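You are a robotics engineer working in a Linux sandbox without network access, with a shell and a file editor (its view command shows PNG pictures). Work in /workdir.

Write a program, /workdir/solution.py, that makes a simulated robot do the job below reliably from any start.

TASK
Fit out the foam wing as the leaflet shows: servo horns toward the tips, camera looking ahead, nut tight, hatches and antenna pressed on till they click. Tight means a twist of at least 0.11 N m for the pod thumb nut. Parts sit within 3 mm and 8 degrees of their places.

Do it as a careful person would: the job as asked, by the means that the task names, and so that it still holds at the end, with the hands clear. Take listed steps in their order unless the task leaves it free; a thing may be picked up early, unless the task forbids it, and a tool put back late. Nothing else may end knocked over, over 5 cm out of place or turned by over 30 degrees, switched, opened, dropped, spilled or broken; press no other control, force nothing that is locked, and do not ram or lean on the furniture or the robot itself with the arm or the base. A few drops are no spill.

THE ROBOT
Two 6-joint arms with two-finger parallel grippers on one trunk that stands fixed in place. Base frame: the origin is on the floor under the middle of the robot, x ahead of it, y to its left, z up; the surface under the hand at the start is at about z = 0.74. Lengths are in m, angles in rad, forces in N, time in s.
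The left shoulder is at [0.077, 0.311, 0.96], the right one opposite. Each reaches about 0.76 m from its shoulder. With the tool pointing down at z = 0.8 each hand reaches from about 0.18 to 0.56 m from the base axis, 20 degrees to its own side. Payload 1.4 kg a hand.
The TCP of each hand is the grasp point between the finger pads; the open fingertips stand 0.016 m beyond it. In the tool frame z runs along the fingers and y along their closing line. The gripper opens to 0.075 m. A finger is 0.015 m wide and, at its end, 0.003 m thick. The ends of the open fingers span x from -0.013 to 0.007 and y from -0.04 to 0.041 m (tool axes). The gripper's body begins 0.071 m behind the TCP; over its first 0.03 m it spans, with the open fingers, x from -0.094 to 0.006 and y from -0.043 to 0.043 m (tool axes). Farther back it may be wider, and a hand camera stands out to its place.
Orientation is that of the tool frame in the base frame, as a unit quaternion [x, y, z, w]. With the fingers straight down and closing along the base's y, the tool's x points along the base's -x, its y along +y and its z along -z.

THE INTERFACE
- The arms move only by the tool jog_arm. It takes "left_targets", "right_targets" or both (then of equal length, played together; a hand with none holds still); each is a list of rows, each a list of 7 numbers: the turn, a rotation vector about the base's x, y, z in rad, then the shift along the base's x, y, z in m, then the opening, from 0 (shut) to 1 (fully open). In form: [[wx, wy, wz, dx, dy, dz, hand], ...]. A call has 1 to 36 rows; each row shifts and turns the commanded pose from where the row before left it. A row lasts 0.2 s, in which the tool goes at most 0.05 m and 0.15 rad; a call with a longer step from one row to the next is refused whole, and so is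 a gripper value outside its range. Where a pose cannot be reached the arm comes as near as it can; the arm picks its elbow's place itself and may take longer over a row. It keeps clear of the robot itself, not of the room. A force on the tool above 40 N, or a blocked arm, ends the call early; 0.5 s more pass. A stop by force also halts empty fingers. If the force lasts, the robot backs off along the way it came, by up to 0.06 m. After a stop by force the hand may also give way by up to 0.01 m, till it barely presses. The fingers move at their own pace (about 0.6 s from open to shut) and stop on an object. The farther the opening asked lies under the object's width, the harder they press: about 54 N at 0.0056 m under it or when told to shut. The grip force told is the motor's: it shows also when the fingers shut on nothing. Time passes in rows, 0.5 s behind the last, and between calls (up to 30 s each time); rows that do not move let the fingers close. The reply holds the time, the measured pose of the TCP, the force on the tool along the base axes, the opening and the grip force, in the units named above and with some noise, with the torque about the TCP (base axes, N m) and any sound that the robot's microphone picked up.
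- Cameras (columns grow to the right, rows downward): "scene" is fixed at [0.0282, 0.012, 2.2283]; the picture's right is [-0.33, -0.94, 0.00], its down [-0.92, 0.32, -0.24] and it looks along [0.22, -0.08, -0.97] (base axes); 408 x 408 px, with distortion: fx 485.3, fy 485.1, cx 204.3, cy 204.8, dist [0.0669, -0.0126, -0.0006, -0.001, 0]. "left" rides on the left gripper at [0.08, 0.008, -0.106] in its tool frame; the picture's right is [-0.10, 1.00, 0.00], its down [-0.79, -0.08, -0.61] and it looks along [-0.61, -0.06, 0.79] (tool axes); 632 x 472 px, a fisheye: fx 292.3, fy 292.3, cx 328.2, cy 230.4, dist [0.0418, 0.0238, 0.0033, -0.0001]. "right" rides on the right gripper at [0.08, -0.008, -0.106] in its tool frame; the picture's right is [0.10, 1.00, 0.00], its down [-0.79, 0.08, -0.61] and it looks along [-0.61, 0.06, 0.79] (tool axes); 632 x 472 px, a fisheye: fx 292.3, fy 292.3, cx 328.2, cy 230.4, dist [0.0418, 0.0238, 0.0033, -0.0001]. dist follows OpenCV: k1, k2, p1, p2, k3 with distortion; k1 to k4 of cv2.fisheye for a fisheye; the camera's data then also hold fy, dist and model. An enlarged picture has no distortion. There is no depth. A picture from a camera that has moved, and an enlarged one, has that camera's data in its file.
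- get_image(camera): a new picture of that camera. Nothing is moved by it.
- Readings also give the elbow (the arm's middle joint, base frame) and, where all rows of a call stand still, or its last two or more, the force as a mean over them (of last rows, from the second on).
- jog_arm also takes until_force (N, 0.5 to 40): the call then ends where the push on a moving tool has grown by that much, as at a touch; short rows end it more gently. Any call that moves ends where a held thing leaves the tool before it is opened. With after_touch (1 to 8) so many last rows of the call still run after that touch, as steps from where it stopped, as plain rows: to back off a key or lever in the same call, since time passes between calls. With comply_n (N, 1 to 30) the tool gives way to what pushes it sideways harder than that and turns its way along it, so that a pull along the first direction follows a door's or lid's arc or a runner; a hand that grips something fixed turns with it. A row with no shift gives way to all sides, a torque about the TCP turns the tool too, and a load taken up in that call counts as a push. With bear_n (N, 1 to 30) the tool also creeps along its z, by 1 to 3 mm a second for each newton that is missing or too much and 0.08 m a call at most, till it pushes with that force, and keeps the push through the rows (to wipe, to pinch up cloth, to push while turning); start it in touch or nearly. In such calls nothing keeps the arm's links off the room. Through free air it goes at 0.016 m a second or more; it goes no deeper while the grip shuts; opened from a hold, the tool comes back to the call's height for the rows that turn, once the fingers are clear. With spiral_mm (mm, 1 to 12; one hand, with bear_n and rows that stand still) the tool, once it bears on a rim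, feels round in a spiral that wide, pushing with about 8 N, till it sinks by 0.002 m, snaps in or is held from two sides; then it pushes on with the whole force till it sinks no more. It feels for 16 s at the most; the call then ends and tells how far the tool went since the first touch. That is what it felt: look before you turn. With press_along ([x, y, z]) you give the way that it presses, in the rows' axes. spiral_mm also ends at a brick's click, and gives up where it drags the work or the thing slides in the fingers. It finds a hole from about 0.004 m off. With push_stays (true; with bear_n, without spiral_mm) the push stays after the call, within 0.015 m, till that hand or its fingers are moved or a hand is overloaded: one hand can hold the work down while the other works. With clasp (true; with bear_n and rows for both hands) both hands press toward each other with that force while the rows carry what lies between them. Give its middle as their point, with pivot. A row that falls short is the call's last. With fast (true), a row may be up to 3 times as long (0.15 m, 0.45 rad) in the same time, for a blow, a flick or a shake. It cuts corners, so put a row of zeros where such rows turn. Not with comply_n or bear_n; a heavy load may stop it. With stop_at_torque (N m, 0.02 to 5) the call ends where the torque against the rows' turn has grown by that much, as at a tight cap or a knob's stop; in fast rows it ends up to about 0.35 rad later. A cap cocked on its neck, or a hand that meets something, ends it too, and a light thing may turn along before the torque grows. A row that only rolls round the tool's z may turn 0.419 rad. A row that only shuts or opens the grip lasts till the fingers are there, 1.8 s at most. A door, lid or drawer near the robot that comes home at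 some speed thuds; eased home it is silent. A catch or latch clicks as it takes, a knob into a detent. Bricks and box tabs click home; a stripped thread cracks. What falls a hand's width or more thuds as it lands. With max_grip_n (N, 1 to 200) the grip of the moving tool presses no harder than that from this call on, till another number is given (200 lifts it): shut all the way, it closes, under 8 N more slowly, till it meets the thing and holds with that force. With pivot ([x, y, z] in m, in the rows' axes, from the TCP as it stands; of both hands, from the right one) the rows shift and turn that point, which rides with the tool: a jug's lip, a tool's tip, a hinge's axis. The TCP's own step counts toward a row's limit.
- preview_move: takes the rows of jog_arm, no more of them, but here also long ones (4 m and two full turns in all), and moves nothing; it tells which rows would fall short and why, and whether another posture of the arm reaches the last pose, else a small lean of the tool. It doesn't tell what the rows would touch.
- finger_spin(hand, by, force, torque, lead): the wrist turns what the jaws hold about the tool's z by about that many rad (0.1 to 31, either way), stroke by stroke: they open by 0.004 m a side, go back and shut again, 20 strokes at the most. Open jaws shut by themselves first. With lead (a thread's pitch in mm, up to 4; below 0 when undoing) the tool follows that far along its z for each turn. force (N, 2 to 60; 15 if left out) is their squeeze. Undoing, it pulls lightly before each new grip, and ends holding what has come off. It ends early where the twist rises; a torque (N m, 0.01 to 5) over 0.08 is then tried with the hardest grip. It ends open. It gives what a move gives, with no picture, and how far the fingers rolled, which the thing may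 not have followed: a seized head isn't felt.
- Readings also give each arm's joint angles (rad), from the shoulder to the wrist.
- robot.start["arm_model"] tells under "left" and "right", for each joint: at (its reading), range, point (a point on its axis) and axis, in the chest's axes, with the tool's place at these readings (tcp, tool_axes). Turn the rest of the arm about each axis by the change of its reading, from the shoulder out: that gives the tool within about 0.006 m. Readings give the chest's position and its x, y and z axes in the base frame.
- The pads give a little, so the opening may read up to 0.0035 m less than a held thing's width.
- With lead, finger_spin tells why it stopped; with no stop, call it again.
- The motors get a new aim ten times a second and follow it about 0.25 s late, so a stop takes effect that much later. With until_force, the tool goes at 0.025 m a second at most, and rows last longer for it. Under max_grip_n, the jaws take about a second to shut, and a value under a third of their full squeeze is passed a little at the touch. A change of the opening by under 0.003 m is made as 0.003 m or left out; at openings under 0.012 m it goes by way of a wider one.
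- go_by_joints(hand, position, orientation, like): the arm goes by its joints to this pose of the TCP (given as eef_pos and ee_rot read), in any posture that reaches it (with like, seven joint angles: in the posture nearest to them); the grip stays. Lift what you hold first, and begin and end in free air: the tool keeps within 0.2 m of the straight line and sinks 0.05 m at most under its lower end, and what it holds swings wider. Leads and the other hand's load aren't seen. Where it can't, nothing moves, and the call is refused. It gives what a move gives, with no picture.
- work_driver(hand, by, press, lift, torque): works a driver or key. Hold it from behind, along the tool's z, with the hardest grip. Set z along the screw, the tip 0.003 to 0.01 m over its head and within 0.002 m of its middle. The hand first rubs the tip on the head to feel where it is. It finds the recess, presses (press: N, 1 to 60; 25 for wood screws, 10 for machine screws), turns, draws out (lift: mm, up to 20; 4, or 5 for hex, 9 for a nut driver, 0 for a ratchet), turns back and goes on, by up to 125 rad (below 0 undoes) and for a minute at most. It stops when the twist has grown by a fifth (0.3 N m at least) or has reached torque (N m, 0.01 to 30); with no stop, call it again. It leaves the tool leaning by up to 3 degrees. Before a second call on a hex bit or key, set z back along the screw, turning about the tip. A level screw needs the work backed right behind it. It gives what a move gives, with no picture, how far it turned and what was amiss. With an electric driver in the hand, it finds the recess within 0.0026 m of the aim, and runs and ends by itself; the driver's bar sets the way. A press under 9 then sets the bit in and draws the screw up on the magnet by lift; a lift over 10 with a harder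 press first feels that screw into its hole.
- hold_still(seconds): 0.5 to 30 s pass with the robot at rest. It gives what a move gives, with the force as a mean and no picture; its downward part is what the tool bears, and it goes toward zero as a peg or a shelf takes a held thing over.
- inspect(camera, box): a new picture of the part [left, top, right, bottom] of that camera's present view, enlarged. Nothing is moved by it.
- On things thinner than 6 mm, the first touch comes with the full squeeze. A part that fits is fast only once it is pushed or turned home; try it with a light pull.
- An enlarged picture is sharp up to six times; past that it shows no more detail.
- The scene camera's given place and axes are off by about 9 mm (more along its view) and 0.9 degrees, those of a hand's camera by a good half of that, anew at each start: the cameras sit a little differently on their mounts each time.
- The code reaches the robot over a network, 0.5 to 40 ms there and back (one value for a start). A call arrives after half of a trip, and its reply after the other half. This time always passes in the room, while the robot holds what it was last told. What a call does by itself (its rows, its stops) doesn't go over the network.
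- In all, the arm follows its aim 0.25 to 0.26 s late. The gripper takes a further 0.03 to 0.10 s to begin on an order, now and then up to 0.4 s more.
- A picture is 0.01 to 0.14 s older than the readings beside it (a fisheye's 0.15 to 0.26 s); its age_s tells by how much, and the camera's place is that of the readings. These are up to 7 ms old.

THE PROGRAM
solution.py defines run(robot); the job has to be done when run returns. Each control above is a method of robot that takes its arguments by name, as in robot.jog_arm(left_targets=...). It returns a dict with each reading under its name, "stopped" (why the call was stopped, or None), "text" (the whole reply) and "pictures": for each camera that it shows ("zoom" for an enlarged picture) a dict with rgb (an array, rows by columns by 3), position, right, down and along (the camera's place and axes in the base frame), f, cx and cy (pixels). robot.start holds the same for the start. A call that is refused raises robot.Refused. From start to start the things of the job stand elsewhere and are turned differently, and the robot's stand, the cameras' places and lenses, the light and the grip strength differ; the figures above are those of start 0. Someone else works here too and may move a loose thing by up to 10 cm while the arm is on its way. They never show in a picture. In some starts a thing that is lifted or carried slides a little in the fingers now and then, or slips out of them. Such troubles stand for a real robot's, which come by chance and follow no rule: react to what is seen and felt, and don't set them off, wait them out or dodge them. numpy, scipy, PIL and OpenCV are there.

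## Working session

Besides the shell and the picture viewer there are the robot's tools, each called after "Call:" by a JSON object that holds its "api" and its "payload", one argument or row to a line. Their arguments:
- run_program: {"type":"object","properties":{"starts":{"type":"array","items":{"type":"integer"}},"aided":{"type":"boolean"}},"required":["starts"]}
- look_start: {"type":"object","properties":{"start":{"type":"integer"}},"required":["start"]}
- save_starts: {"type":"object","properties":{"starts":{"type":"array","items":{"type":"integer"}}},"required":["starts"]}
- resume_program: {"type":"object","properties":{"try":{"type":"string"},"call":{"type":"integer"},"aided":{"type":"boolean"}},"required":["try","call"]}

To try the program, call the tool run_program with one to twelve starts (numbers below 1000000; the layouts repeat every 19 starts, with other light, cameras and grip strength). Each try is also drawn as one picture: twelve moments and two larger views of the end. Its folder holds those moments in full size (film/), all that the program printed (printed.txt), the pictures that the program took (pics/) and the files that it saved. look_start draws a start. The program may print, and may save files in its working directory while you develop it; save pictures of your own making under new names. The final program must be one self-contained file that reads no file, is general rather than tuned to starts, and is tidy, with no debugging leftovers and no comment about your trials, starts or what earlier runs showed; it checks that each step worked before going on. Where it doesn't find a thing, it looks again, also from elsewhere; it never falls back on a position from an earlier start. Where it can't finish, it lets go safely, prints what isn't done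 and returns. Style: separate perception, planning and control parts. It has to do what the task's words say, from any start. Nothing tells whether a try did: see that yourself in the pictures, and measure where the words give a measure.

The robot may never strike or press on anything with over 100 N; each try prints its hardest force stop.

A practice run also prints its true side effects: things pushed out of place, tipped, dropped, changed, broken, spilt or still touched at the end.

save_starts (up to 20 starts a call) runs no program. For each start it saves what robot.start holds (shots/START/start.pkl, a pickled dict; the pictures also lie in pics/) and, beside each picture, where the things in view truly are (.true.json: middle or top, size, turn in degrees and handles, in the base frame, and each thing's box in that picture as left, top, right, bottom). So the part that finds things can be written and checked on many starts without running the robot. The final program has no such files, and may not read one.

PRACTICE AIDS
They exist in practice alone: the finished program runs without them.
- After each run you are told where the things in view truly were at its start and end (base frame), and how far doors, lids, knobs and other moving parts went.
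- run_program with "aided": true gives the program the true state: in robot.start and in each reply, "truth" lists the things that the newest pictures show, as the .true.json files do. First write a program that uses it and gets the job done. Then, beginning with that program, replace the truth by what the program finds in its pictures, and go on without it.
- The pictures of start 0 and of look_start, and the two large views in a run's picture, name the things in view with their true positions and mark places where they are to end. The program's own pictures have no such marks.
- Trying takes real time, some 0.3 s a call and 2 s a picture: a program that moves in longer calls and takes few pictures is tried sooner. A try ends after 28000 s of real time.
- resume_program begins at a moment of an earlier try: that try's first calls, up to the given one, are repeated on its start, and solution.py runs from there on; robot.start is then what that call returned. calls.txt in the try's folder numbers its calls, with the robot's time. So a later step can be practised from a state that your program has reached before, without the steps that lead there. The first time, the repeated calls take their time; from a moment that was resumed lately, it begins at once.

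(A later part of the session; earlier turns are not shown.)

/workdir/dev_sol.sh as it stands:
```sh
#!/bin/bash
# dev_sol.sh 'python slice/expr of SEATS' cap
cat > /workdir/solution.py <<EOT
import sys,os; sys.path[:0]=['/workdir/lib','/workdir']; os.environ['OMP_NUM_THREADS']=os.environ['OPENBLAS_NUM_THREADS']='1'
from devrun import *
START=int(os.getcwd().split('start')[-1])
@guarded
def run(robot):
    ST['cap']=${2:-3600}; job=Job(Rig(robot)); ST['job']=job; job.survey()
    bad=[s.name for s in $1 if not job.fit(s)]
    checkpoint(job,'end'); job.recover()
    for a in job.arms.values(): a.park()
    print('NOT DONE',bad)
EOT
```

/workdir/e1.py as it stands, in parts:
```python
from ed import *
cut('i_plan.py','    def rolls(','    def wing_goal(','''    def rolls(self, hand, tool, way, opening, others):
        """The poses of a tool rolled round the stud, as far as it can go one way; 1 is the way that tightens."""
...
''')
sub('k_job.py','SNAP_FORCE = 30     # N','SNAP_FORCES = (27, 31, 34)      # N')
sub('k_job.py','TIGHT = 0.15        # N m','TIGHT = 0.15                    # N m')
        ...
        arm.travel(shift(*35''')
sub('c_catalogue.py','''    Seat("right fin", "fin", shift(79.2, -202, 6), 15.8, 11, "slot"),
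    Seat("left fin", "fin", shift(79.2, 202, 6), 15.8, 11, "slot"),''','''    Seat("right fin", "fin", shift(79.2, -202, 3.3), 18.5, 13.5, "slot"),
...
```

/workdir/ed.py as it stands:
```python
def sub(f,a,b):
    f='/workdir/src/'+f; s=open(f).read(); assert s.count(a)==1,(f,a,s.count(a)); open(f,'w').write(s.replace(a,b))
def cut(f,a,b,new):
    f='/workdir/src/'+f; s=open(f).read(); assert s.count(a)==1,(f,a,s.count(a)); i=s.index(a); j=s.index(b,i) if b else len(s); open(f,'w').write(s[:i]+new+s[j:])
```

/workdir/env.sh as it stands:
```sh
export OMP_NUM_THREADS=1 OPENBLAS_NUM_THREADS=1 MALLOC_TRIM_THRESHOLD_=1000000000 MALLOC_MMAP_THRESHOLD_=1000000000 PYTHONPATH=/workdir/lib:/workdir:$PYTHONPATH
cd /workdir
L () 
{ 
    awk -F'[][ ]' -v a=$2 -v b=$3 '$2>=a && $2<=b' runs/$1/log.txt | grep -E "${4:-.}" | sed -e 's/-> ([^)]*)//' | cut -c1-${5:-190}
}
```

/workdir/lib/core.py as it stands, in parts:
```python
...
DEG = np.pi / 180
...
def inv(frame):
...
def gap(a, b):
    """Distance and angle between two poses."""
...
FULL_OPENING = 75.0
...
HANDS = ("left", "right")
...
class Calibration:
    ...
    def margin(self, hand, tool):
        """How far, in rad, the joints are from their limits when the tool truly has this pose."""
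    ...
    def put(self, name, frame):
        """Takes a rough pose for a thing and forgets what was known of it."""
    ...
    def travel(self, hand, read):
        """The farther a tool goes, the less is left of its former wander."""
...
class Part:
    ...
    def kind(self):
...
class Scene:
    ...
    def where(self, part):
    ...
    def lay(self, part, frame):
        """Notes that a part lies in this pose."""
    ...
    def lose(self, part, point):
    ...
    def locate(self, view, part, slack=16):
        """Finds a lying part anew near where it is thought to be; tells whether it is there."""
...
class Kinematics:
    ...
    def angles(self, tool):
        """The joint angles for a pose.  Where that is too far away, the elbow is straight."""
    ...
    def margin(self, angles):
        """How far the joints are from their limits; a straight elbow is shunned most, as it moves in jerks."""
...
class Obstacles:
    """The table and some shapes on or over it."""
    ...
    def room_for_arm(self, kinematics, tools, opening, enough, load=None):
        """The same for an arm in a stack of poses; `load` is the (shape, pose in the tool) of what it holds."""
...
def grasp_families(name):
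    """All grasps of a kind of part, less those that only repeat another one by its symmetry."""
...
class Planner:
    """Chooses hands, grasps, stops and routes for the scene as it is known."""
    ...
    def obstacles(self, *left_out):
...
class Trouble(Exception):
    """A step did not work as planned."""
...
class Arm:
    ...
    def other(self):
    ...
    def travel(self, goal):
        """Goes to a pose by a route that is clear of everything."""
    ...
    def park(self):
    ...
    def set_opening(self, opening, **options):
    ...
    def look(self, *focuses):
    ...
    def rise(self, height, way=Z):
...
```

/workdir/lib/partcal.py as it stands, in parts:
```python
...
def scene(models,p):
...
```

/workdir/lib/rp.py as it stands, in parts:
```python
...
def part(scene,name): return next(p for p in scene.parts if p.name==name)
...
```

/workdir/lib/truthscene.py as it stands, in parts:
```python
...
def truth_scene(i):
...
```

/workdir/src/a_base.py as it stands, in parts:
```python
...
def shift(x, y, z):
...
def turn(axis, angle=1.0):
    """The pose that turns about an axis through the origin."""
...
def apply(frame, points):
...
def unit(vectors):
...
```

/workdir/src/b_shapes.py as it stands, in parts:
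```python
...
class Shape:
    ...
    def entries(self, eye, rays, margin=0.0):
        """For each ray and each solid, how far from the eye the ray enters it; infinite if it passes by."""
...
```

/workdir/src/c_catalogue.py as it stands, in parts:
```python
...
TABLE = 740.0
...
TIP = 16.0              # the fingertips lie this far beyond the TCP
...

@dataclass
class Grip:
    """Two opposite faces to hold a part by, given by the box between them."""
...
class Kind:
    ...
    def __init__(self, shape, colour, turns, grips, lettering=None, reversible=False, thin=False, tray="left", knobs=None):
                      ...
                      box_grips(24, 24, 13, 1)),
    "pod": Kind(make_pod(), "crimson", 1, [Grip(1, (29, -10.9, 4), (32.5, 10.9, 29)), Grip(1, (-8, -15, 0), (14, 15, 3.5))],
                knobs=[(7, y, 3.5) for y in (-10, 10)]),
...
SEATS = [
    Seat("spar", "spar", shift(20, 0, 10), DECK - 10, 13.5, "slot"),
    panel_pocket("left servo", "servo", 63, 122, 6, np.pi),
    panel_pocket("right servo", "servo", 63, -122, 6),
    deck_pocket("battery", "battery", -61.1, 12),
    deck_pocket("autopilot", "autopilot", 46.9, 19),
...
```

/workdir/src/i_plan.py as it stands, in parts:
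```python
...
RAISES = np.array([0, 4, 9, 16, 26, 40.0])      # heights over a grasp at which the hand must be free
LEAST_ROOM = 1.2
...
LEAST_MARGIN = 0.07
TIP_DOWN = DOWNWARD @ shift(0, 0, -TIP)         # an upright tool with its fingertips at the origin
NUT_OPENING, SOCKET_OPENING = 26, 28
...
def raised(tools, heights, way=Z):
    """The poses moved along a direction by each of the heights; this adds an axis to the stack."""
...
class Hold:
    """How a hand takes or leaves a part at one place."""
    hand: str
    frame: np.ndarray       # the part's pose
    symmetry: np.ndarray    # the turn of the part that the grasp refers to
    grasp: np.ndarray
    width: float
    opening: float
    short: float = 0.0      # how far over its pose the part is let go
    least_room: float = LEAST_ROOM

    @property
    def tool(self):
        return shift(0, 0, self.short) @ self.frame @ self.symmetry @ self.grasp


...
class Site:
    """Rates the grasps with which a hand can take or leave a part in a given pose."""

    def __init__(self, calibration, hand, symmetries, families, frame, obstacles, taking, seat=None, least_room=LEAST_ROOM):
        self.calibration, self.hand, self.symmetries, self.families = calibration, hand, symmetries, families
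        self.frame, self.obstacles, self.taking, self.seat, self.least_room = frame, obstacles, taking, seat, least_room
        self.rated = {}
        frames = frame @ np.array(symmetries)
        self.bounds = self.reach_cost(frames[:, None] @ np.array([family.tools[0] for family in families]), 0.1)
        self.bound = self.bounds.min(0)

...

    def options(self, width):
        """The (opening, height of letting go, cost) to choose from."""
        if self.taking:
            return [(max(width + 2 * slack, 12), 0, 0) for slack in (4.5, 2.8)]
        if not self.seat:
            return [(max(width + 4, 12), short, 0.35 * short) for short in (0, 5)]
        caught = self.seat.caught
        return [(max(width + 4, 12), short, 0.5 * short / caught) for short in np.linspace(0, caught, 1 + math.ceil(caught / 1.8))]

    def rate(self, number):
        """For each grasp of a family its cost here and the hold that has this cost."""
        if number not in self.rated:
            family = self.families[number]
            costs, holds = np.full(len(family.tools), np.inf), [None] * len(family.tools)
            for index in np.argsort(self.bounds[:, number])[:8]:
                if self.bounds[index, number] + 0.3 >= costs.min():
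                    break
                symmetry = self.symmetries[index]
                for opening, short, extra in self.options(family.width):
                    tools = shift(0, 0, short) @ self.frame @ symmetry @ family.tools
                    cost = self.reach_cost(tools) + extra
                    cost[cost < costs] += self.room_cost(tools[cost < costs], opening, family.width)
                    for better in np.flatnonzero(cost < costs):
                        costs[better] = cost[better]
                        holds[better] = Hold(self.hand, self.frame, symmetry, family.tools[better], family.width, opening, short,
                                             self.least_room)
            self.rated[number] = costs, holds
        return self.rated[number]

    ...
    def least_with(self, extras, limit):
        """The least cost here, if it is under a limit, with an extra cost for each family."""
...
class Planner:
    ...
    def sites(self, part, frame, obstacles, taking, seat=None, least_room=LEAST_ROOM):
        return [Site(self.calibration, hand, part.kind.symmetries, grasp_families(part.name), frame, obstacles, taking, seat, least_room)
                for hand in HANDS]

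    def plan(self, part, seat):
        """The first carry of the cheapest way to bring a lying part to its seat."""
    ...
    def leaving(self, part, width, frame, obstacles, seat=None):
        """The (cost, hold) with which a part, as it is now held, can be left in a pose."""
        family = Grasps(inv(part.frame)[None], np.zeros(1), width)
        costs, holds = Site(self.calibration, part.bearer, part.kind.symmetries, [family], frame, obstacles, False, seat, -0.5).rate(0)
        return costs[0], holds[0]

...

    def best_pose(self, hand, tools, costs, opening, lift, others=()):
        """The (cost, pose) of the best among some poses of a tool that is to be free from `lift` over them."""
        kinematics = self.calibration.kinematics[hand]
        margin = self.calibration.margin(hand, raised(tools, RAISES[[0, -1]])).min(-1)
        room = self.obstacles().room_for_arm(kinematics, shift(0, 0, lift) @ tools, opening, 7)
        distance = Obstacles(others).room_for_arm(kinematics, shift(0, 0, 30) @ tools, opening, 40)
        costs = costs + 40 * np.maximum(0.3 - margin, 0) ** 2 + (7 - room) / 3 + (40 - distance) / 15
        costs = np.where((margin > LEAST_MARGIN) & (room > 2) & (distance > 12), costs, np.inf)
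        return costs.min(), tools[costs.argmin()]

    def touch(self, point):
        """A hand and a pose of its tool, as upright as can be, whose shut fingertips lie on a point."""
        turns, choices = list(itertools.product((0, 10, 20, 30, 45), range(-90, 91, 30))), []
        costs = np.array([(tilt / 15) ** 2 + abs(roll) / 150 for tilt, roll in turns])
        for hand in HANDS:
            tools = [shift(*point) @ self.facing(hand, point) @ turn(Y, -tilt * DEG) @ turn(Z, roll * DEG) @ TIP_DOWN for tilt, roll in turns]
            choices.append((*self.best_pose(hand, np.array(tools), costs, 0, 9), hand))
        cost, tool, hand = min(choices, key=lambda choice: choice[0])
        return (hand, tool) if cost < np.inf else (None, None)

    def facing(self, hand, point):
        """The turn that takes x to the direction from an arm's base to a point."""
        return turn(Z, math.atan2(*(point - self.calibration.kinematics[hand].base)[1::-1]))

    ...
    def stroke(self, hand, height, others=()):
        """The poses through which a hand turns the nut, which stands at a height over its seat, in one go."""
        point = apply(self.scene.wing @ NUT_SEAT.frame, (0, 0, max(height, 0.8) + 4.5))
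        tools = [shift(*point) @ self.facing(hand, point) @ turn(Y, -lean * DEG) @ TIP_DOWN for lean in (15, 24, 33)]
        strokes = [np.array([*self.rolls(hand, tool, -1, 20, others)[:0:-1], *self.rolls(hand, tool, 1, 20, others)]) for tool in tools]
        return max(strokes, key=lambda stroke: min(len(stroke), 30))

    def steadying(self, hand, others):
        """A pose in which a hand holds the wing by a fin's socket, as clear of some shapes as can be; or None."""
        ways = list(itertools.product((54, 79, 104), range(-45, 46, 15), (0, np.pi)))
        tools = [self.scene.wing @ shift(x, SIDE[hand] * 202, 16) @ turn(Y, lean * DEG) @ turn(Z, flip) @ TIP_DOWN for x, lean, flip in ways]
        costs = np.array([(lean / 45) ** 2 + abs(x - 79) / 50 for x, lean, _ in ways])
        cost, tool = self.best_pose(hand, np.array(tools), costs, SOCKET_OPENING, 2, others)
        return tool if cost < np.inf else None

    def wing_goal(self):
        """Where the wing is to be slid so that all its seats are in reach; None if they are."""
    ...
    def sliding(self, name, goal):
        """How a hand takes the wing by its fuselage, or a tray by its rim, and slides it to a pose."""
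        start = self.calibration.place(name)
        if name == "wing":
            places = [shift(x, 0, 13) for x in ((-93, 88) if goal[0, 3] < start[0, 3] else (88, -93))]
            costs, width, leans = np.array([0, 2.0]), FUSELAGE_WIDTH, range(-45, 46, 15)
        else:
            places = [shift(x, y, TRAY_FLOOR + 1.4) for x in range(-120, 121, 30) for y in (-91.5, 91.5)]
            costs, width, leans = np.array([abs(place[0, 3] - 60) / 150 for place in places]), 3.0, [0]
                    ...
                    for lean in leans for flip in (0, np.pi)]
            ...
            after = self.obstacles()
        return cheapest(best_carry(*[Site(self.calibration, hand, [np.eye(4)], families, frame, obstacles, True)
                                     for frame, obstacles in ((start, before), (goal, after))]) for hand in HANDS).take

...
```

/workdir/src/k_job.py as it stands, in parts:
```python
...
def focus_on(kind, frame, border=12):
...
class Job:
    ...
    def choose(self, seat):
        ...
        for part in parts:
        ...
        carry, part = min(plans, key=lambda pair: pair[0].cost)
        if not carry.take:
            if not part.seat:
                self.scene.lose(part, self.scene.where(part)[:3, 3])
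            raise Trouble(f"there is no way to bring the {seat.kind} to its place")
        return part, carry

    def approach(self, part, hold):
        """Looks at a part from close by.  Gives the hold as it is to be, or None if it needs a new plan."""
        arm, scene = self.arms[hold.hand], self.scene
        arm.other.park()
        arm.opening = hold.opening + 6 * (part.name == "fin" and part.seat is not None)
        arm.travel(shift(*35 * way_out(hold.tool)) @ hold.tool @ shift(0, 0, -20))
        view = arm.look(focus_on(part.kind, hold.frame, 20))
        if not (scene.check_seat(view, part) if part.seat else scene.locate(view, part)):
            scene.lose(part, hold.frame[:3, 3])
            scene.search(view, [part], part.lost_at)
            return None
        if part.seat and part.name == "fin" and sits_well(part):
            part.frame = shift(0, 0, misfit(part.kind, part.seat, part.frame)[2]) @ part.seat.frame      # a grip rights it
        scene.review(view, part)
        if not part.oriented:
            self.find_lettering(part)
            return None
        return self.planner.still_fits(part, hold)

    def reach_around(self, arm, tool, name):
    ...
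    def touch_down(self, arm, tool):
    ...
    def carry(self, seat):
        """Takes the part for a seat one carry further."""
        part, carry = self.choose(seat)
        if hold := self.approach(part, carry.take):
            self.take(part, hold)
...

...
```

```bash
cd /workdir; source env.sh; cat > t15.py <<'E'
from truthscene import *
S=truth_scene(3); P=Planner(S); part=next(p for p in S.parts if p.name=='pod'); f=S.where(part); O=P.obstacles(part); K=S.calibration.kinematics['left']
print(K.base,K.shoulder,K.upper,K.fore,K.wrist,K.centre)
for n,fam in enumerate(grasp_families('pod')):
    T=f@fam.tools
    if T[0,0,2]>0.3 and T[0,2,2]<0 and T[0,0,0]<0:
        for t,g,c in zip(T,fam.tools,fam.costs): print(n,fam.width,t[:3,2].round(2),apply(g,(0,0,TIP)).round(1),'c %.1f'%c,'m %.2f'%S.calibration.margin('left',t),'room %.1f'%O.room_for_arm(K,t,fam.width+6,4))
for lean in (30,37,45,52,60):
    r=[r for r in range(500,760,2) if K.margin(K.angles(shift(60+r,300,742)@turn(Y,-lean*DEG)@TIP_DOWN))>0.0]; print(lean,max(r))
E
python3 t15.py
```

```text
[ 60.1 300.1 959.9] 19.946177578674085 263.95791331195187 252.23570326184986 74.00990786744498 [ -44.03    0.03 -166.25]
5 21.8 [ 0.92  0.3  -0.26] [42.5  0.   8.8] c 0.1 m 0.23 room -72.0
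5 21.8 [ 0.92  0.3  -0.26] [42.5  0.  12.3] c 0.1 m 0.23 room -68.5
5 21.8 [ 0.92  0.3  -0.26] [42.5  0.  15.8] c 0.1 m 0.24 room -65.0
5 21.8 [ 0.92  0.3  -0.26] [38.7  0.   9.9] c 0.2 m 0.25 room -71.0
5 21.8 [ 0.92  0.3  -0.26] [38.7  0.  13.3] c 0.2 m 0.25 room -67.5
5 21.8 [ 0.92  0.3  -0.26] [42.5  0.  19.3] c 0.2 m 0.24 room -61.6
5 21.8 [ 0.92  0.3  -0.26] [38.6  0.  16.8] c 0.2 m 0.26 room -64.0
5 21.8 [ 0.92  0.3  -0.26] [38.6  0.  20.3] c 0.2 m 0.26 room -60.5
5 21.8 [ 0.92  0.3  -0.26] [35.8  0.  10.6] c 0.3 m 0.27 room -70.2
5 21.8 [ 0.92  0.3  -0.26] [35.8  0.  14.1] c 0.3 m 0.27 room -66.7
5 21.8 [ 0.92  0.3  -0.26] [35.8  0.  17.6] c 0.3 m 0.27 room -63.2
5 21.8 [ 0.92  0.3  -0.26] [35.7  0.  21.1] c 0.3 m 0.28 room -59.8
5 21.8 [ 0.92  0.3  -0.26] [33.8  0.  11.2] c 0.4 m 0.28 room -69.7
5 21.8 [ 0.92  0.3  -0.26] [33.8  0.  14.6] c 0.5 m 0.28 room -66.2
5 21.8 [ 0.92  0.3  -0.26] [33.8  0.  18.1] c 0.5 m 0.28 room -62.7
5 21.8 [ 0.92  0.3  -0.26] [33.8  0.  21.6] c 0.5 m 0.29 room -59.2
5 21.8 [ 0.92  0.3  -0.26] [32.4  0.  11.5] c 0.8 m 0.28 room -69.3
5 21.8 [ 0.92  0.3  -0.26] [32.4  0.  15. ] c 0.8 m 0.29 room -65.8
5 21.8 [ 0.92  0.3  -0.26] [32.4  0.  18.5] c 0.8 m 0.29 room -62.3
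5 21.8 [ 0.92  0.3  -0.26] [32.4  0.  22. ] c 0.8 m 0.30 room -58.8
5 21.8 [ 0.92  0.3  -0.26] [30.9  0.  11.9] c 1.7 m 0.29 room -68.9
5 21.8 [ 0.92  0.3  -0.26] [30.9  0.  15.4] c 1.7 m 0.30 room -65.4
5 21.8 [ 0.92  0.3  -0.26] [30.9  0.  18.9] c 1.7 m 0.30 room -61.9
5 21.8 [ 0.92  0.3  -0.26] [30.9  0.  22.4] c 1.8 m 0.30 room -58.5
6 21.8 [ 0.82  0.27 -0.5 ] [39.8  0.  10.1] c 0.1 m -0.03 room -30.1
6 21.8 [ 0.82  0.27 -0.5 ] [39.8  0.  13.5] c 0.1 m -0.02 room -26.7
6 21.8 [ 0.82  0.27 -0.5 ] [36.4  0.   8.7] c 0.2 m 0.03 room -31.5
6 21.8 [ 0.82  0.27 -0.5 ] [39.7  0.  16.9] c 0.2 m -0.01 room -23.3
6 21.8 [ 0.82  0.27 -0.5 ] [36.4  0.  12.1] c 0.2 m 0.03 room -28.1
6 21.8 [ 0.82  0.27 -0.5 ] [36.3  0.  15.5] c 0.2 m 0.04 room -24.7
6 21.8 [ 0.82  0.27 -0.5 ] [36.3  0.  18.9] c 0.2 m 0.04 room -21.3
6 21.8 [ 0.82  0.27 -0.5 ] [33.8  0.  10.2] c 0.3 m 0.06 room -30.0
6 21.8 [ 0.82  0.27 -0.5 ] [33.8  0.  13.6] c 0.3 m 0.07 room -26.6
6 21.8 [ 0.82  0.27 -0.5 ] [33.7  0.  17. ] c 0.3 m 0.07 room -23.2
6 21.8 [ 0.82  0.27 -0.5 ] [33.7  0.  20.4] c 0.3 m 0.07 room -19.8
6 21.8 [ 0.82  0.27 -0.5 ] [32.1  0.   7.8] c 0.4 m 0.08 room -32.4
6 21.8 [ 0.82  0.27 -0.5 ] [32.1  0.  11.2] c 0.5 m 0.08 room -29.0
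6 21.8 [ 0.82  0.27 -0.5 ] [32.   0.  14.6] c 0.5 m 0.09 room -25.6
6 21.8 [ 0.82  0.27 -0.5 ] [32.  0. 18.] c 0.5 m 0.09 room -22.2
6 21.8 [ 0.82  0.27 -0.5 ] [31.9  0.  21.4] c 0.5 m 0.09 room -19.8
6 21.8 [ 0.82  0.27 -0.5 ] [30.9  0.   8.5] c 0.8 m 0.09 room -31.7
6 21.8 [ 0.82  0.27 -0.5 ] [30.8  0.  11.9] c 0.8 m 0.09 room -28.3
6 21.8 [ 0.82  0.27 -0.5 ] [30.7  0.  15.3] c 0.8 m 0.10 room -24.9
6 21.8 [ 0.82  0.27 -0.5 ] [30.7  0.  18.8] c 0.8 m 0.10 room -21.5
6 21.8 [ 0.82  0.27 -0.5 ] [30.6  0.  22.2] c 0.8 m 0.10 room -21.1
6 21.8 [ 0.82  0.27 -0.5 ] [29.6  0.   9.3] c 1.7 m 0.10 room -30.9
6 21.8 [ 0.82  0.27 -0.5 ] [29.5  0.  12.7] c 1.7 m 0.11 room -27.5
6 21.8 [ 0.82  0.27 -0.5 ] [29.4  0.  16.1] c 1.8 m 0.11 room -24.1
6 21.8 [ 0.82  0.27 -0.5 ] [29.4  0.  19.5] c 1.8 m 0.11 room -22.3
6 21.8 [ 0.82  0.27 -0.5 ] [29.3  0.  22.9] c 2.0 m 0.12 room -22.3
7 21.8 [ 0.67  0.22 -0.71] [36.5  0.   9.3] c 0.1 m -0.11 room -4.4
7 21.8 [ 0.67  0.22 -0.71] [36.5  0.  12.3] c 0.1 m -0.11 room -5.1
7 21.8 [ 0.67  0.22 -0.71] [36.8  0.  15. ] c 0.1 m -0.11 room -5.6
7 21.8 [ 0.67  0.22 -0.71] [33.7  0.   9.1] c 0.2 m -0.11 room -6.9
7 21.8 [ 0.67  0.22 -0.71] [33.7  0.  12.1] c 0.2 m -0.11 room -7.7
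7 21.8 [ 0.67  0.22 -0.71] [33.7  0.  15.1] c 0.2 m -0.11 room -8.4
7 21.8 [ 0.67  0.22 -0.71] [33.9  0.  17.9] c 0.2 m -0.11 room -8.9
7 21.8 [ 0.67  0.22 -0.71] [31.6  0.   8.3] c 0.3 m -0.11 room -8.3
7 21.8 [ 0.67  0.22 -0.71] [31.6  0.  11.3] c 0.3 m -0.11 room -8.3
7 21.8 [ 0.67  0.22 -0.71] [31.6  0.  14.3] c 0.3 m -0.11 room -8.3
7 21.8 [ 0.67  0.22 -0.71] [31.6  0.  17.3] c 0.3 m -0.11 room -8.3
7 21.8 [ 0.67  0.22 -0.71] [31.8  0.  20. ] c 0.3 m -0.11 room -8.4
7 21.8 [ 0.67  0.22 -0.71] [30.2  0.   9.7] c 0.5 m -0.11 room -7.9
7 21.8 [ 0.67  0.22 -0.71] [30.2  0.  12.7] c 0.5 m -0.11 room -7.9
7 21.8 [ 0.67  0.22 -0.71] [30.2  0.  15.7] c 0.5 m -0.11 room -7.9
7 21.8 [ 0.67  0.22 -0.71] [30.2  0.  18.7] c 0.5 m -0.11 room -7.9
7 21.8 [ 0.67  0.22 -0.71] [30.4  0.  21.4] c 0.5 m -0.11 room -8.0
7 21.8 [ 0.67  0.22 -0.71] [29.1  0.  10.8] c 0.8 m -0.11 room -7.6
7 21.8 [ 0.67  0.22 -0.71] [29.1  0.  13.7] c 0.8 m -0.11 room -7.6
7 21.8 [ 0.67  0.22 -0.71] [29.1  0.  16.7] c 0.8 m -0.11 room -7.6
7 21.8 [ 0.67  0.22 -0.71] [29.1  0.  19.7] c 0.8 m -0.11 room -7.6
7 21.8 [ 0.67  0.22 -0.71] [29.3  0.  22.5] c 0.9 m -0.11 room -7.7
7 21.8 [ 0.67  0.22 -0.71] [28.1  0.  11.8] c 1.7 m -0.11 room -7.3
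7 21.8 [ 0.67  0.22 -0.71] [28.   0.  14.8] c 1.8 m -0.11 room -7.3
7 21.8 [ 0.67  0.22 -0.71] [28.   0.  17.8] c 1.8 m -0.11 room -7.3
7 21.8 [ 0.67  0.22 -0.71] [28.   0.  20.8] c 1.8 m -0.11 room -7.3
8 21.8 [ 0.48  0.15 -0.87] [32.6  0.   7.4] c 0.1 m -0.11 room 0.2
8 21.8 [ 0.48  0.15 -0.87] [32.6  0.  11.3] c 0.1 m -0.11 room 0.2
8 21.8 [ 0.48  0.15 -0.87] [33.4  0.  13.8] c 0.1 m -0.11 room 0.9
8 21.8 [ 0.48  0.15 -0.87] [30.6  0.  10.8] c 0.2 m -0.11 room -1.7
8 21.8 [ 0.48  0.15 -0.87] [30.6  0.  14.8] c 0.2 m -0.11 room -1.7
8 21.8 [ 0.48  0.15 -0.87] [31.4  0.  17.3] c 0.2 m -0.11 room -1.0
8 21.8 [ 0.48  0.15 -0.87] [29.1  0.  13.4] c 0.3 m -0.11 room -3.1
8 21.8 [ 0.48  0.15 -0.87] [29.1  0.  17.4] c 0.3 m -0.11 room -3.1
8 21.8 [ 0.48  0.15 -0.87] [29.9  0.  19.9] c 0.3 m -0.11 room -2.4
8 21.8 [ 0.48  0.15 -0.87] [28.1  0.  15.2] c 0.5 m -0.11 room -4.0
8 21.8 [ 0.48  0.15 -0.87] [28.1  0.  19.1] c 0.5 m -0.11 room -4.1
8 21.8 [ 0.48  0.15 -0.87] [28.9  0.  21.6] c 0.5 m -0.11 room -3.3
8 21.8 [ 0.48  0.15 -0.87] [27.4  0.  16.5] c 0.8 m -0.11 room -4.7
8 21.8 [ 0.48  0.15 -0.87] [27.3  0.  20.4] c 0.9 m -0.11 room -4.8
8 21.8 [ 0.48  0.15 -0.87] [28.1  0.  22.9] c 0.9 m -0.11 room -4.0
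8 21.8 [ 0.48  0.15 -0.87] [26.6  0.  17.8] c 1.8 m -0.11 room -5.5
8 21.8 [ 0.48  0.15 -0.87] [26.6  0.  21.7] c 1.8 m -0.11 room -5.5
43 30.0 [ 0.92  0.3  -0.26] [ 6.8  0.  -0.3] c 4.8 m 0.38 room -81.1
43 30.0 [ 0.92  0.3  -0.26] [3.  0.  0.7] c 5.5 m 0.40 room -80.1
43 30.0 [ 0.92  0.3  -0.26] [0.1 0.  1.5] c 6.1 m 0.41 room -79.3
43 30.0 [ 0.92  0.3  -0.26] [-1.9  0.   2. ] c 6.6 m 0.41 room -78.8
43 30.0 [ 0.92  0.3  -0.26] [-3.3  0.   2.4] c 7.2 m 0.42 room -78.4
43 30.0 [ 0.92  0.3  -0.26] [-4.8  0.   2.8] c 8.5 m 0.43 room -78.0
44 30.0 [ 0.82  0.27 -0.5 ] [ 9.2  0.  -1.7] c 4.1 m 0.24 room -41.9
44 30.0 [ 0.82  0.27 -0.5 ] [ 7.2  0.  -1.8] c 4.6 m 0.25 room -42.0
44 30.0 [ 0.82  0.27 -0.5 ] [ 6.2  0.  -2.6] c 4.7 m 0.25 room -42.8
44 30.0 [ 0.82  0.27 -0.5 ] [5.8 0.  0.3] c 4.8 m 0.26 room -39.9
44 30.0 [ 0.82  0.27 -0.5 ] [3.7 0.  0.2] c 5.3 m 0.27 room -40.0
44 30.0 [ 0.82  0.27 -0.5 ] [ 2.7  0.  -0.6] c 5.4 m 0.27 room -40.8
44 30.0 [ 0.82  0.27 -0.5 ] [3.2 0.  1.8] c 5.4 m 0.27 room -38.4
44 30.0 [ 0.82  0.27 -0.5 ] [1.1 0.  1.7] c 5.9 m 0.28 room -38.5
44 30.0 [ 0.82  0.27 -0.5 ] [1.4 0.  2.8] c 6.0 m 0.28 room -37.4
44 30.0 [ 0.82  0.27 -0.5 ] [0.1 0.  0.9] c 6.0 m 0.28 room -39.3
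44 30.0 [ 0.82  0.27 -0.5 ] [-0.6  0.   2.7] c 6.5 m 0.29 room -37.5
44 30.0 [ 0.82  0.27 -0.5 ] [0.1 0.  3.6] c 6.6 m 0.29 room -36.6
44 30.0 [ 0.82  0.27 -0.5 ] [-1.6  0.   1.9] c 6.6 m 0.29 room -38.3
44 30.0 [ 0.82  0.27 -0.5 ] [-1.9  0.   3.4] c 7.1 m 0.30 room -36.8
44 30.0 [ 0.82  0.27 -0.5 ] [-2.9  0.   2.6] c 7.2 m 0.30 room -37.6
44 30.0 [ 0.82  0.27 -0.5 ] [-1.2  0.   4.3] c 7.8 m 0.29 room -35.9
44 30.0 [ 0.82  0.27 -0.5 ] [-3.2  0.   4.2] c 8.3 m 0.30 room -36.0
44 30.0 [ 0.82  0.27 -0.5 ] [-4.2  0.   3.4] c 8.6 m 0.31 room -36.8
45 30.0 [ 0.67  0.22 -0.71] [13.3  0.  -5.5] c 3.1 m -0.11 room -14.3
45 30.0 [ 0.67  0.22 -0.71] [10.4  0.  -2.6] c 3.2 m -0.11 room -11.5
45 30.0 [ 0.67  0.22 -0.71] [ 8.3  0.  -0.5] c 3.7 m -0.11 room -9.4
45 30.0 [ 0.67  0.22 -0.71] [ 8.8  0.  -5.4] c 3.9 m -0.11 room -14.3
45 30.0 [ 0.67  0.22 -0.71] [6.9 0.  0.9] c 4.2 m -0.11 room -8.0
45 30.0 [ 0.67  0.22 -0.71] [ 5.9  0.  -2.6] c 4.3 m -0.11 room -11.5
45 30.0 [ 0.67  0.22 -0.71] [ 4.5  0.  -5.7] c 4.7 m -0.11 room -14.6
45 30.0 [ 0.67  0.22 -0.71] [5.8 0.  2. ] c 4.8 m -0.11 room -6.9
45 30.0 [ 0.67  0.22 -0.71] [ 3.8  0.  -0.5] c 4.9 m -0.11 room -9.4
45 30.0 [ 0.67  0.22 -0.71] [ 1.7  0.  -2.8] c 5.3 m -0.11 room -11.7
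45 30.0 [ 0.67  0.22 -0.71] [2.4 0.  0.9] c 5.5 m -0.11 room -8.0
45 30.0 [ 0.67  0.22 -0.71] [-0.4  0.  -0.7] c 5.8 m -0.11 room -9.6
45 30.0 [ 0.67  0.22 -0.71] [4.8 0.  3. ] c 6.0 m -0.11 room -5.9
45 30.0 [ 0.67  0.22 -0.71] [1.3 0.  2. ] c 6.1 m -0.11 room -6.9
45 30.0 [ 0.67  0.22 -0.71] [-1.8  0.   0.7] c 6.5 m -0.11 room -8.2
45 30.0 [ 0.67  0.22 -0.71] [-2.9  0.   1.8] c 7.1 m -0.11 room -7.1
45 30.0 [ 0.67  0.22 -0.71] [0.3 0.  3. ] c 7.3 m -0.11 room -5.8
45 30.0 [ 0.67  0.22 -0.71] [-3.9  0.   2.8] c 8.3 m -0.11 room -6.1
46 30.0 [ 0.48  0.15 -0.87] [13.   0.  -8.4] c 2.8 m -0.11 room -10.4
46 30.0 [ 0.48  0.15 -0.87] [11.  0. -5.] c 2.9 m -0.11 room -7.0
46 30.0 [ 0.48  0.15 -0.87] [ 9.5  0.  -2.4] c 3.0 m -0.11 room -5.7
46 30.0 [ 0.48  0.15 -0.87] [10.3  0.  -8.3] c 3.1 m -0.11 room -10.3
46 30.0 [ 0.48  0.15 -0.87] [ 8.3  0.  -4.8] c 3.2 m -0.11 room -6.8
46 30.0 [ 0.48  0.15 -0.87] [ 8.5  0.  -0.6] c 3.4 m -0.11 room -5.4
46 30.0 [ 0.48  0.15 -0.87] [ 7.7  0.  -8.3] c 3.5 m -0.11 room -10.3
46 30.0 [ 0.48  0.15 -0.87] [ 6.8  0.  -2.2] c 3.6 m -0.11 room -4.8
46 30.0 [ 0.48  0.15 -0.87] [ 5.7  0.  -4.9] c 3.9 m -0.11 room -6.9
46 30.0 [ 0.48  0.15 -0.87] [7.7 0.  0.6] c 4.0 m -0.11 room -5.1
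46 30.0 [ 0.48  0.15 -0.87] [ 5.8  0.  -0.5] c 4.1 m -0.11 room -4.5
46 30.0 [ 0.48  0.15 -0.87] [ 5.1  0.  -8.4] c 4.1 m -0.11 room -10.4
46 30.0 [ 0.48  0.15 -0.87] [ 4.2  0.  -2.3] c 4.3 m -0.11 room -4.3
46 30.0 [ 0.48  0.15 -0.87] [ 3.1  0.  -4.9] c 4.6 m -0.11 room -6.9
46 30.0 [ 0.48  0.15 -0.87] [5.  0.  0.8] c 4.7 m -0.11 room -4.3
46 30.0 [ 0.48  0.15 -0.87] [ 2.5  0.  -8.5] c 4.7 m -0.11 room -10.5
46 30.0 [ 0.48  0.15 -0.87] [ 3.2  0.  -0.5] c 4.7 m -0.11 room -3.7
46 30.0 [ 0.48  0.15 -0.87] [ 1.6  0.  -2.3] c 5.0 m -0.11 room -4.3
46 30.0 [ 0.48  0.15 -0.87] [ 0.5  0.  -5. ] c 5.1 m -0.11 room -7.0
46 30.0 [ 0.48  0.15 -0.87] [7.  0.  1.9] c 5.2 m -0.11 room -4.9
46 30.0 [ 0.48  0.15 -0.87] [2.4 0.  0.8] c 5.4 m -0.11 room -3.5
46 30.0 [ 0.48  0.15 -0.87] [ 0.6  0.  -0.6] c 5.5 m -0.11 room -2.9
46 30.0 [ 0.48  0.15 -0.87] [-1.   0.  -2.4] c 5.6 m -0.11 room -4.4
46 30.0 [ 0.48  0.15 -0.87] [4.3 0.  2.1] c 5.9 m -0.11 room -4.1
46 30.0 [ 0.48  0.15 -0.87] [-2.   0.  -0.7] c 6.1 m -0.11 room -2.7
46 30.0 [ 0.48  0.15 -0.87] [-0.2  0.   0.7] c 6.1 m -0.11 room -2.7
46 30.0 [ 0.48  0.15 -0.87] [1.7 0.  2.1] c 6.7 m -0.11 room -3.3
46 30.0 [ 0.48  0.15 -0.87] [-2.8  0.   0.6] c 6.7 m -0.11 room -1.9
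46 30.0 [ 0.48  0.15 -0.87] [-0.9  0.   2. ] c 7.5 m -0.11 room -2.5
46 30.0 [ 0.48  0.15 -0.87] [-3.5  0.   1.9] c 8.1 m -0.11 room -1.7
30 622
37 652
45 682
52 706
60 730
```

```bash
cd /workdir; source env.sh; grep -n "def entries" -A14 src/b_shapes.py | head -40; grep -n "self.corners\|self.skin" src/b_shapes.py; python3 - <<'E'
from ed import *
sub('c_catalogue.py',', Grip(1, (-8, -15, 0), (14, 15, 3.5))]',']')
sub('i_plan.py','''    short: float = 0.0      # how far over its pose the part is let go
    least_room: float = LEAST_ROOM

    @property
    def tool(self):
        return shift(0, 0, self.short) @ self.frame @ self.symmetry @ self.grasp
''','''    offset: np.ndarray      # takes the part from its pose to where it is let go
    least_room: float

    @property
    def tool(self):
        return self.offset @ self.frame @ self.symmetry @ self.grasp

    @property
    def short(self):
        """How far over its seat the part is let go."""
        return self.offset[2, 3]
''')
sub('i_plan.py','''    def __init__(self, calibration, hand, symmetries, families, frame, obstacles, taking, seat=None, least_room=LEAST_ROOM):
        self.calibration, self.hand, self.symmetries, self.families = calibration, hand, symmetries, families
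        self.frame, self.obstacles, self.taking, self.seat, self.least_room = frame, obstacles, taking, seat, least_room
        self.rated = {}
        frames = frame @ np.array(symmetries)
''','''    def __init__(self, calibration, hand, kind, families, frame, obstacles, taking, seat=None, least_room=LEAST_ROOM):
        self.calibration, self.hand, self.kind, self.families = calibration, hand, kind, families
        self.frame, self.obstacles, self.taking, self.seat, self.least_room = frame, obstacles, taking, seat, least_room
        self.symmetries, self.rated = kind.symmetries if kind else [np.eye(4)], {}
        frames = frame @ np.array(self.symmetries)
''')
cut('i_plan.py','    def options(self, width):','    def rate(','''    def options(self, width, tool):
        """The (opening, offset of letting go, cost) to choose from."""
        if self.taking:
            return [(max(width + 2 * slack, 12), np.eye(4), 0) for slack in (4.5, 2.8)]
        if self.seat:
            heights = np.linspace(0, self.seat.caught, 1 + math.ceil(self.seat.caught / 1.8))
            offsets = [(shift(0, 0, height), 0.5 * height / self.seat.caught) for height in heights]
        else:
            offsets = [(np.eye(4), 0), (shift(0, 0, 5), 1.7)]
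            offsets += [(shift(0, 0, 2) @ tipped(self.kind, self.frame, tool), 1.5)] if tool[2, 2] > -0.8 else []
        return [(max(width + 4, 12), *entry) for entry in offsets]

''')
sub('i_plan.py','''                for opening, short, extra in self.options(family.width):
                    tools = shift(0, 0, short) @ self.frame @ symmetry @ family.tools
''','''                for opening, offset, extra in self.options(family.width, self.frame @ symmetry @ family.tools[0]):
                    tools = offset @ self.frame @ symmetry @ family.tools
''')
sub('i_plan.py','family.width, opening, short,\n','family.width, opening, offset,\n')
sub('i_plan.py','''@dataclass
class Hold:''','''def tipped(kind, frame, tool):
    """The move that tips a part onto an edge, from which it falls back, so that its tool leans less."""
    corners, centre, way = apply(frame, kind.shape.corners), apply(frame, kind.centre), unit(tool[:3, 2] * (1, 1, 0))
    floor = corners[:, 2].min()
    base = ((corners[corners[:, 2] < floor + 1.5] - centre) @ way).max()
    move = shift(*centre) @ turn(np.cross(Z, way), min(0.75 * math.atan2(base, centre[2] - floor), 30 * DEG)) @ shift(*-centre)
    return shift(0, 0, floor - apply(move, corners)[:, 2].min()) @ move


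@dataclass
class Hold:''')
sub('i_plan.py','Site(self.calibration, hand, part.kind.symmetries, grasp','Site(self.calibration, hand, part.kind, grasp')
sub('i_plan.py','Site(self.calibration, part.bearer, part.kind.symmetries,','Site(self.calibration, part.bearer, part.kind,')
sub('i_plan.py','Site(self.calibration, hand, [np.eye(4)], families','Site(self.calibration, hand, None, families')
sub('i_plan.py','''    def facing(self''','''    def nudge(self, part):
        """A hand, a pose of its tool with shut fingertips on a part that cannot be taken where it lies,
        and the shift by which it draws the part to a better place; or None."""
        frame, obstacles = self.scene.where(part), self.obstacles(part)
        skin, shifts = apply(frame, part.kind.shape.skin), []
        for angle, length in itertools.product(np.arange(12) * 30 * DEG, (20, 50, 90)):
            way = length * np.array([math.cos(angle), math.sin(angle), 0])
            rooms = obstacles.room(skin + 3 * Z + np.linspace(0, 1, 8)[:, None, None] * way, 0, 2)
            if rooms[1:].min() >= min(rooms[0], 1):
                sites = self.sites(part, shift(*way) @ frame, obstacles, True)
                shifts.append((min(site.least_with(np.zeros(len(site.families)), 6) for site in sites) + length / 150, way))
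        tops = skin[:, :2] * 0.7 + 0.3 * apply(frame, part.kind.centre)[:2]
        depths = [part.kind.shape.entries(apply(inv(frame), (*top, TABLE + 150)), -frame[2:3, :3]).min() for top in tops]
        tops = np.c_[tops, TABLE + 150 - np.array(depths)][np.isfinite(depths)]
        turns, best = list(itertools.product(range(0, 61, 10), range(-105, 106, 15))), (np.inf, None)
        for cost, way in sorted(shifts, key=lambda pair: pair[0])[:4]:
            point = tops[(tops @ (unit(way) - Z)).argmax()]
            for hand in HANDS:
                tools = np.array([shift(*point) @ self.facing(hand, point) @ turn(Y, -tilt * DEG) @ turn(Z, roll * DEG) @ TIP_DOWN
                                  for tilt, roll in turns])
                costs = sum(self.pose_costs(hand, shift(*share * way) @ tools, 0, 7) for share in (0, 0.5, 1))
                costs += np.array([tilt / 30 for tilt, _ in turns]) + 3 * cost
                best = min(best, (costs.min(), (hand, tools[costs.argmin()], way)), key=lambda pair: pair[0])
        return best[1]

    def facing(self''')
cut('i_plan.py','    def best_pose(','    def touch(','''    def pose_costs(self, hand, tools, opening, lift, others=()):
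        """The costs of some poses of a tool that is to be free from `lift` over them."""
        kinematics = self.calibration.kinematics[hand]
        margin = self.calibration.margin(hand, raised(tools, RAISES[[0, -1]])).min(-1)
        room = self.obstacles().room_for_arm(kinematics, shift(0, 0, lift) @ tools, opening, 7)
        distance = Obstacles(others).room_for_arm(kinematics, shift(0, 0, 30) @ tools, opening, 40)
        costs = 40 * np.maximum(0.3 - margin, 0) ** 2 + (7 - room) / 3 + (40 - distance) / 15
        return np.where((margin > LEAST_MARGIN) & (room > 2) & (distance > 12), costs, np.inf)

    def pointing(self, hand, point, turns):
        """Poses of a tool, for a list of (lean, roll) in degrees, whose shut fingertips lie on a point."""
        place = shift(*point) @ self.facing(hand, point)
        return np.array([place @ turn(Y, -lean * DEG) @ turn(Z, roll * DEG) @ TIP_DOWN for lean, roll in turns])

''')
cut('i_plan.py','        for hand in HANDS:\n            tools = [shift(*point) @ self.facing(hand, point) @ turn(Y, -tilt * DEG) @ turn(Z, roll * DEG) @ TIP_DOWN for tilt','        cost, tool, hand = min(choices','''        for hand in HANDS:
            tools = self.pointing(hand, point, turns)
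            choices += zip(costs + self.pose_costs(hand, tools, 0, 9), tools, itertools.repeat(hand))
''')
sub('i_plan.py','''                tools = np.array([shift(*point) @ self.facing(hand, point) @ turn(Y, -tilt * DEG) @ turn(Z, roll * DEG) @ TIP_DOWN
                                  for tilt, roll in turns])
''','''                tools = self.pointing(hand, point, turns)
''')
sub('i_plan.py','''        tools = [shift(*point) @ self.facing(hand, point) @ turn(Y, -lean * DEG) @ TIP_DOWN for lean in (15, 24, 33)]
''','''        tools = self.pointing(hand, point, [(15, 0), (24, 0), (33, 0)])
''')
sub('i_plan.py','''        costs = np.array([(lean / 45) ** 2 + abs(x - 79) / 50 for x, lean, _ in ways])
        cost, tool = self.best_pose(hand, np.array(tools), costs, SOCKET_OPENING, 2, others)
        return tool if cost < np.inf else None
''','''        costs = self.pose_costs(hand, np.array(tools), SOCKET_OPENING, 2, others)
        costs += [(lean / 45) ** 2 + abs(x - 79) / 50 for x, lean, _ in ways]
        return tools[costs.argmin()] if costs.min() < np.inf else None
''')
E
python3 build.py; cat > t15.py <<'E'
from truthscene import *
import time
S=truth_scene(3); P=Planner(S); S.calibration.put('wing',P.wing_goal()); part=next(p for p in S.parts if p.name=='pod')
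for seat in SEATS[:9]:
    p=next(p for p in S.parts if p.name==seat.kind and not p.seat); p.bearer,p.frame,p.seat='wing',seat.frame,seat
t=time.time(); h,tool,way=P.nudge(part); print(time.time()-t,h,tool.round(2),way,apply(inv(S.where(part))@tool,(0,0,TIP)))
S.lay(part,shift(*way)@S.where(part)); c=P.plan(part,SEATS[9]); print(c.cost,c.seat)
E
python3 t15.py & python3 t7.py "motor driver" 4; wait
```

```text
137:    def entries(self, eye, rays, margin=0.0):
138-        """For each ray and each solid, how far from the eye the ray enters it; infinite if it passes by."""
139-        slope = rays @ self.normals.T
140-        reach = (self.offsets + margin - self.normals @ eye) / np.where(np.abs(slope) < 1e-9, 1e-9, slope)
141-        enters = np.maximum.reduceat(np.where(slope <= -1e-9, reach, 0), self.first_plane, axis=1)
142-        leaves = np.minimum.reduceat(np.where(slope > -1e-9, reach, np.inf), self.first_plane, axis=1)
143-        return np.where(enters < leaves, enters, np.inf)
144-
145-    def hides(self, eye, points, margin=0.0, short=0.4):
146-        """For each point and each solid, whether the solid lies between the eye and the point."""
147-        distance = np.linalg.norm(points - eye, axis=1, keepdims=True)
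148-        return self.entries(eye, (points - eye) / distance, margin) < distance - short
149-
150-    def paint(self, eye, rays):
151-        """The number of the solid that each ray meets first, or -1."""
7:        self.corners = self.rings.reshape(-1, 3)
14:            corners = self.corners[face]
16:            normal *= np.sign(normal @ (corners.mean(0) - self.corners.mean(0)))
18:            offsets.append((self.corners @ normal).max() + radius)
22:        self.low, self.high = self.corners.min(0) - radius, self.corners.max(0) + radius
96:        self.corners = np.vstack([solid.corners + solid.radius * way for solid in self.solids
98:        self.low, self.high = self.corners.min(0), self.corners.max(0)
108:        points = np.vstack([self.corners] + [ends[:, 0] + share * (ends[:, 1] - ends[:, 0]) for share in np.arange(1, 8) / 8])
4 38s motor dri[221. 228. 748.]:R45/35(12.8)>L45/45(5.4)Traceback (most recent call last):
  File "/workdir/t15.py", line 6, in <module>
    t=time.time(); h,tool,way=P.nudge(part); print(time.time()-t,h,tool.round(2),way,apply(inv(S.where(part))@tool,(0,0,TIP)))
                   ^^^^^^^^^^
TypeError: cannot unpack non-iterable NoneType object
```

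```bash
cd /workdir; source env.sh; cat >> t15.py <<'E'
E
python3 - <<'E'
from truthscene import *
S=truth_scene(3); P=Planner(S); S.calibration.put('wing',P.wing_goal()); part=next(p for p in S.parts if p.name=='pod')
for seat in SEATS[:9]:
    p=next(p for p in S.parts if p.name==seat.kind and not p.seat); p.bearer,p.frame,p.seat='wing',seat.frame,seat
frame,O=S.where(part),P.obstacles(part); skin=apply(frame,part.kind.shape.skin); print(len(skin))
for a in (120,150,180,210):
  for l in (50,90,130):
    way=l*np.array([np.cos(a*DEG),np.sin(a*DEG),0]); rooms=O.room(skin+3*Z+np.linspace(0,1,8)[:,None,None]*way,0,2)
    print(a,l,rooms.min().round(1),[round(s.least_with(np.zeros(len(s.families)),6),1) for s in P.sites(part,shift(*way)@frame,O,True)],end=' | ')
  print()
pt=apply(frame,(-4,5,3.5)); turns=list(itertools.product(range(40,66,5),range(-105,106,15))); T=P.pointing('left',pt,turns); K=S.calibration.kinematics['left']
m=S.calibration.margin('left',T); r=P.obstacles().room_for_arm(K,shift(0,0,7)@T,0,7)
for t,a,b in zip(turns,m,r):
    if a>-0.05 and b>-5: print(t,a.round(2),b.round(1),end=' | ')
E
```

```text
137
120 50 2.0 [inf, inf] | 120 90 2.0 [inf, inf] | 120 130 2.0 [np.float64(1.2), inf] | 
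150 50 2.0 [inf, inf] | 150 90 2.0 [inf, inf] | 150 130 2.0 [np.float64(0.5), inf] | 
180 50 2.0 [inf, inf] | 180 90 2.0 [inf, inf] | 180 130 -1.0 [inf, inf] | 
210 50 2.0 [inf, inf] | 210 90 2.0 [inf, inf] | 210 130 2.0 [np.float64(2.4), inf] | 
(40, -75) 0.2 1.8 | (40, -60) 0.13 4.8 | (40, -45) 0.05 4.4 | (40, 60) 0.13 2.3 | (40, 75) 0.2 5.4 | (40, 90) 0.25 6.0 | (40, 105) 0.29 5.4 | (45, -60) 0.26 1.8 | (45, -45) 0.22 3.9 | (45, -30) 0.19 3.7 | (45, 75) 0.3 0.1 | (45, 90) 0.35 5.9 | (45, 105) 0.28 5.1 | (50, -45) 0.33 1.0 | (50, -30) 0.31 -3.0 | (50, 90) 0.41 -0.9 | (50, 105) 0.28 4.7 | (55, 105) 0.27 -1.4 | 
```

```bash
cd /workdir; source env.sh; python3 - <<'E'
from ed import *
sub('i_plan.py','(20, 50, 90)):','(20, 50, 90, 140)):')
sub('k_job.py','''        if not carry.take:
            if not part.seat:
                self.scene.lose(part, self.scene.where(part)[:3, 3])
            raise Trouble(f"there is no way to bring the {seat.kind} to its place")
        return part, carry
''','''        return part, carry

    def nudge(self, part):
        """Draws a part that cannot be taken where it lies to a better place, under the shut fingertips."""
        scene, before = self.scene, self.scene.where(part)
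        plan = None if part.seat else self.planner.nudge(part)
        if plan is None:
            scene.lose(part, before[:3, 3])
            raise Trouble(f"there is no way to take the {part.name}")
        arm, (tool, way) = self.arms[plan[0]], plan[1:]
        arm.other.park()
        arm.opening = 0
        arm.travel(shift(0, 0, 35) @ tool)
        if scene.locate(arm.look(focus_on(part.kind, before, 20)), part) and gap(scene.where(part), before)[0] < 12:
            self.touch_down(arm, scene.where(part) @ inv(before) @ tool)
            arm.move(shift(0, 0, -9) @ arm.tool, stride=5)
            arm.move(shift(*way - 8 * Z) @ arm.tool, stride=8)
            arm.rise(50)
        arm.set_opening(FULL_OPENING)
        scene.lose(part, before[:3, 3] + way)
''')
sub('k_job.py','''        if hold := self.approach(part, carry.take):''','''        if not carry.take:
            self.nudge(part)
        elif hold := self.approach(part, carry.take):''')
E
python3 build.py; python3 t15.py; sed -i 's/job.survey()$/job.persist(job.survey,3); job.persist(job.arrange,1)/; s/checkpoint(job,.end.); job.recover()/checkpoint(job,"end"); job.persist(job.withdraw,3)/; /for a in job.arms.values/d' dev_sol.sh; sed -i 's/checkpoint(job,"end")/checkpoint(job,'"'end'"')/' dev_sol.sh; cat dev_sol.sh | tail -6;  (python3 t6.py 0 1 2 5 6 7 8 > v/t6a.txt 2>&1 & python3 t6.py 9 10 13 15 16 17 18 > v/t6b.txt 2>&1; wait); cat t6.py | head -20; grep -c NONE v/t6?.txt; cut -c1-420 v/t6a.txt | head -4
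```

```text
4.597955703735352 left [[  0.03  -0.77   0.63 714.54]
 [ -0.99  -0.13  -0.11 185.53]
 [  0.17  -0.62  -0.77 755.76]
 [  0.     0.     0.     1.  ]] [-70.   121.24   0.  ] [ 3.63 10.5   3.5 ]
2.8332450139332304 Seat(name='motor pod', kind='pod', frame=array([[  1.,   0.,   0., 108.],
       [  0.,   1.,   0.,   0.],
       [  0.,   0.,   1.,  27.],
       [  0.,   0.,   0.,   1.]]), rim=10, caught=3, fit='stud', rise=(0, 0), leans=(-90, 90))
def run(robot):
    ST['cap']=${2:-3600}; job=Job(Rig(robot)); ST['job']=job; job.persist(job.survey,3); job.persist(job.arrange,1)
    bad=[s.name for s in $1 if not job.fit(s)]
    checkpoint(job,'end'); job.persist(job.withdraw,3)
    print('NOT DONE',bad)
EOT
from truthscene import *
import time
def tl(h): return '%.0f'%(np.arccos(-h.tool[2,2])/DEG)
for i in map(int,sys.argv[1:]):
    S=truth_scene(i); P=Planner(S); out=[]; t0=time.time(); done=[]
    g=P.wing_goal()
    if g is not None:
        c=P.wing_carry(g); out.append("W%.0f>%.0f:"%(S.wing[0,3],g[0,3])+(f"{c.take.hand[0]}{tl(c.take)}({c.cost:.1f})" if c.take else "NONE")); S.calibration.put("wing",g)
    for seat in SEATS:
        parts=[p for p in S.parts if p.name==seat.kind and not p.seat and p.bearer]
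        if not parts: out.append(seat.name[:8]+' absent'); continue
        msg=seat.name.replace('left ','L').replace('right ','R')[:6]+':'
        for leg in range(4):
            c,part=min(((P.plan(p,seat),p) for p in parts),key=lambda e:e[0].cost); parts=[part]
            if not c.take: msg+='NONE'; break
            msg+=f"{c.take.hand[0].upper()}{tl(c.take)}/{tl(c.leave)}" + (f"s{c.leave.short:.0f}" if c.leave.short else '')
            if c.seat is seat: msg+=f'({c.cost:.1f})'; break
            msg+='}' if c.seat else '>'; S.lay(part,c.leave.frame); part.seat=c.seat
        part.bearer,part.frame,part.seat='wing',seat.frame,seat; out.append(msg)
    print(i,'%.0fs'%(time.time()-t0),' '.join(out),flush=True)
v/t6a.txt:0
v/t6b.txt:1
0 38s spar:R0/0s14(1.4) Lservo:L0/0s7(3.3) Rservo:R15/15s7(2.8) batter:L15/15s9(0.9) autopi:L30/30s8(1.5) radio :L15/15s6(1.4) motor :R30/30s6(2.3) video :L30/30s9(2.8) satell:L0/0s8(1.0) motor :L45/45(2.7) thumb :R15/15(0.7) tail h:R0/0(0.4) nose h:R0/0(0.2) antenn:R41/45>R0/0(0.5) camera:L0/0>R15/15s8(1.1) Rfin:R60/60(3.8) Lfin:L15/15(1.3)
Traceback (most recent call last):
  File "/workdir/t6.py", line 23, in <module>
    t=P.steadying('left' if h=='right' else 'right',h,st[h]); print('   stroke',h,{h:(len(s)*5-5,'%.0f'%(np.arccos(-s[0][2,2])/DEG)) for h,s in st.items()},'steady',t is not None and (apply(inv(S.wing)@t,(0,0,TIP)).round(),'%.0f'%(np.arccos(min(-t[2,2],1))/DEG)))
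```

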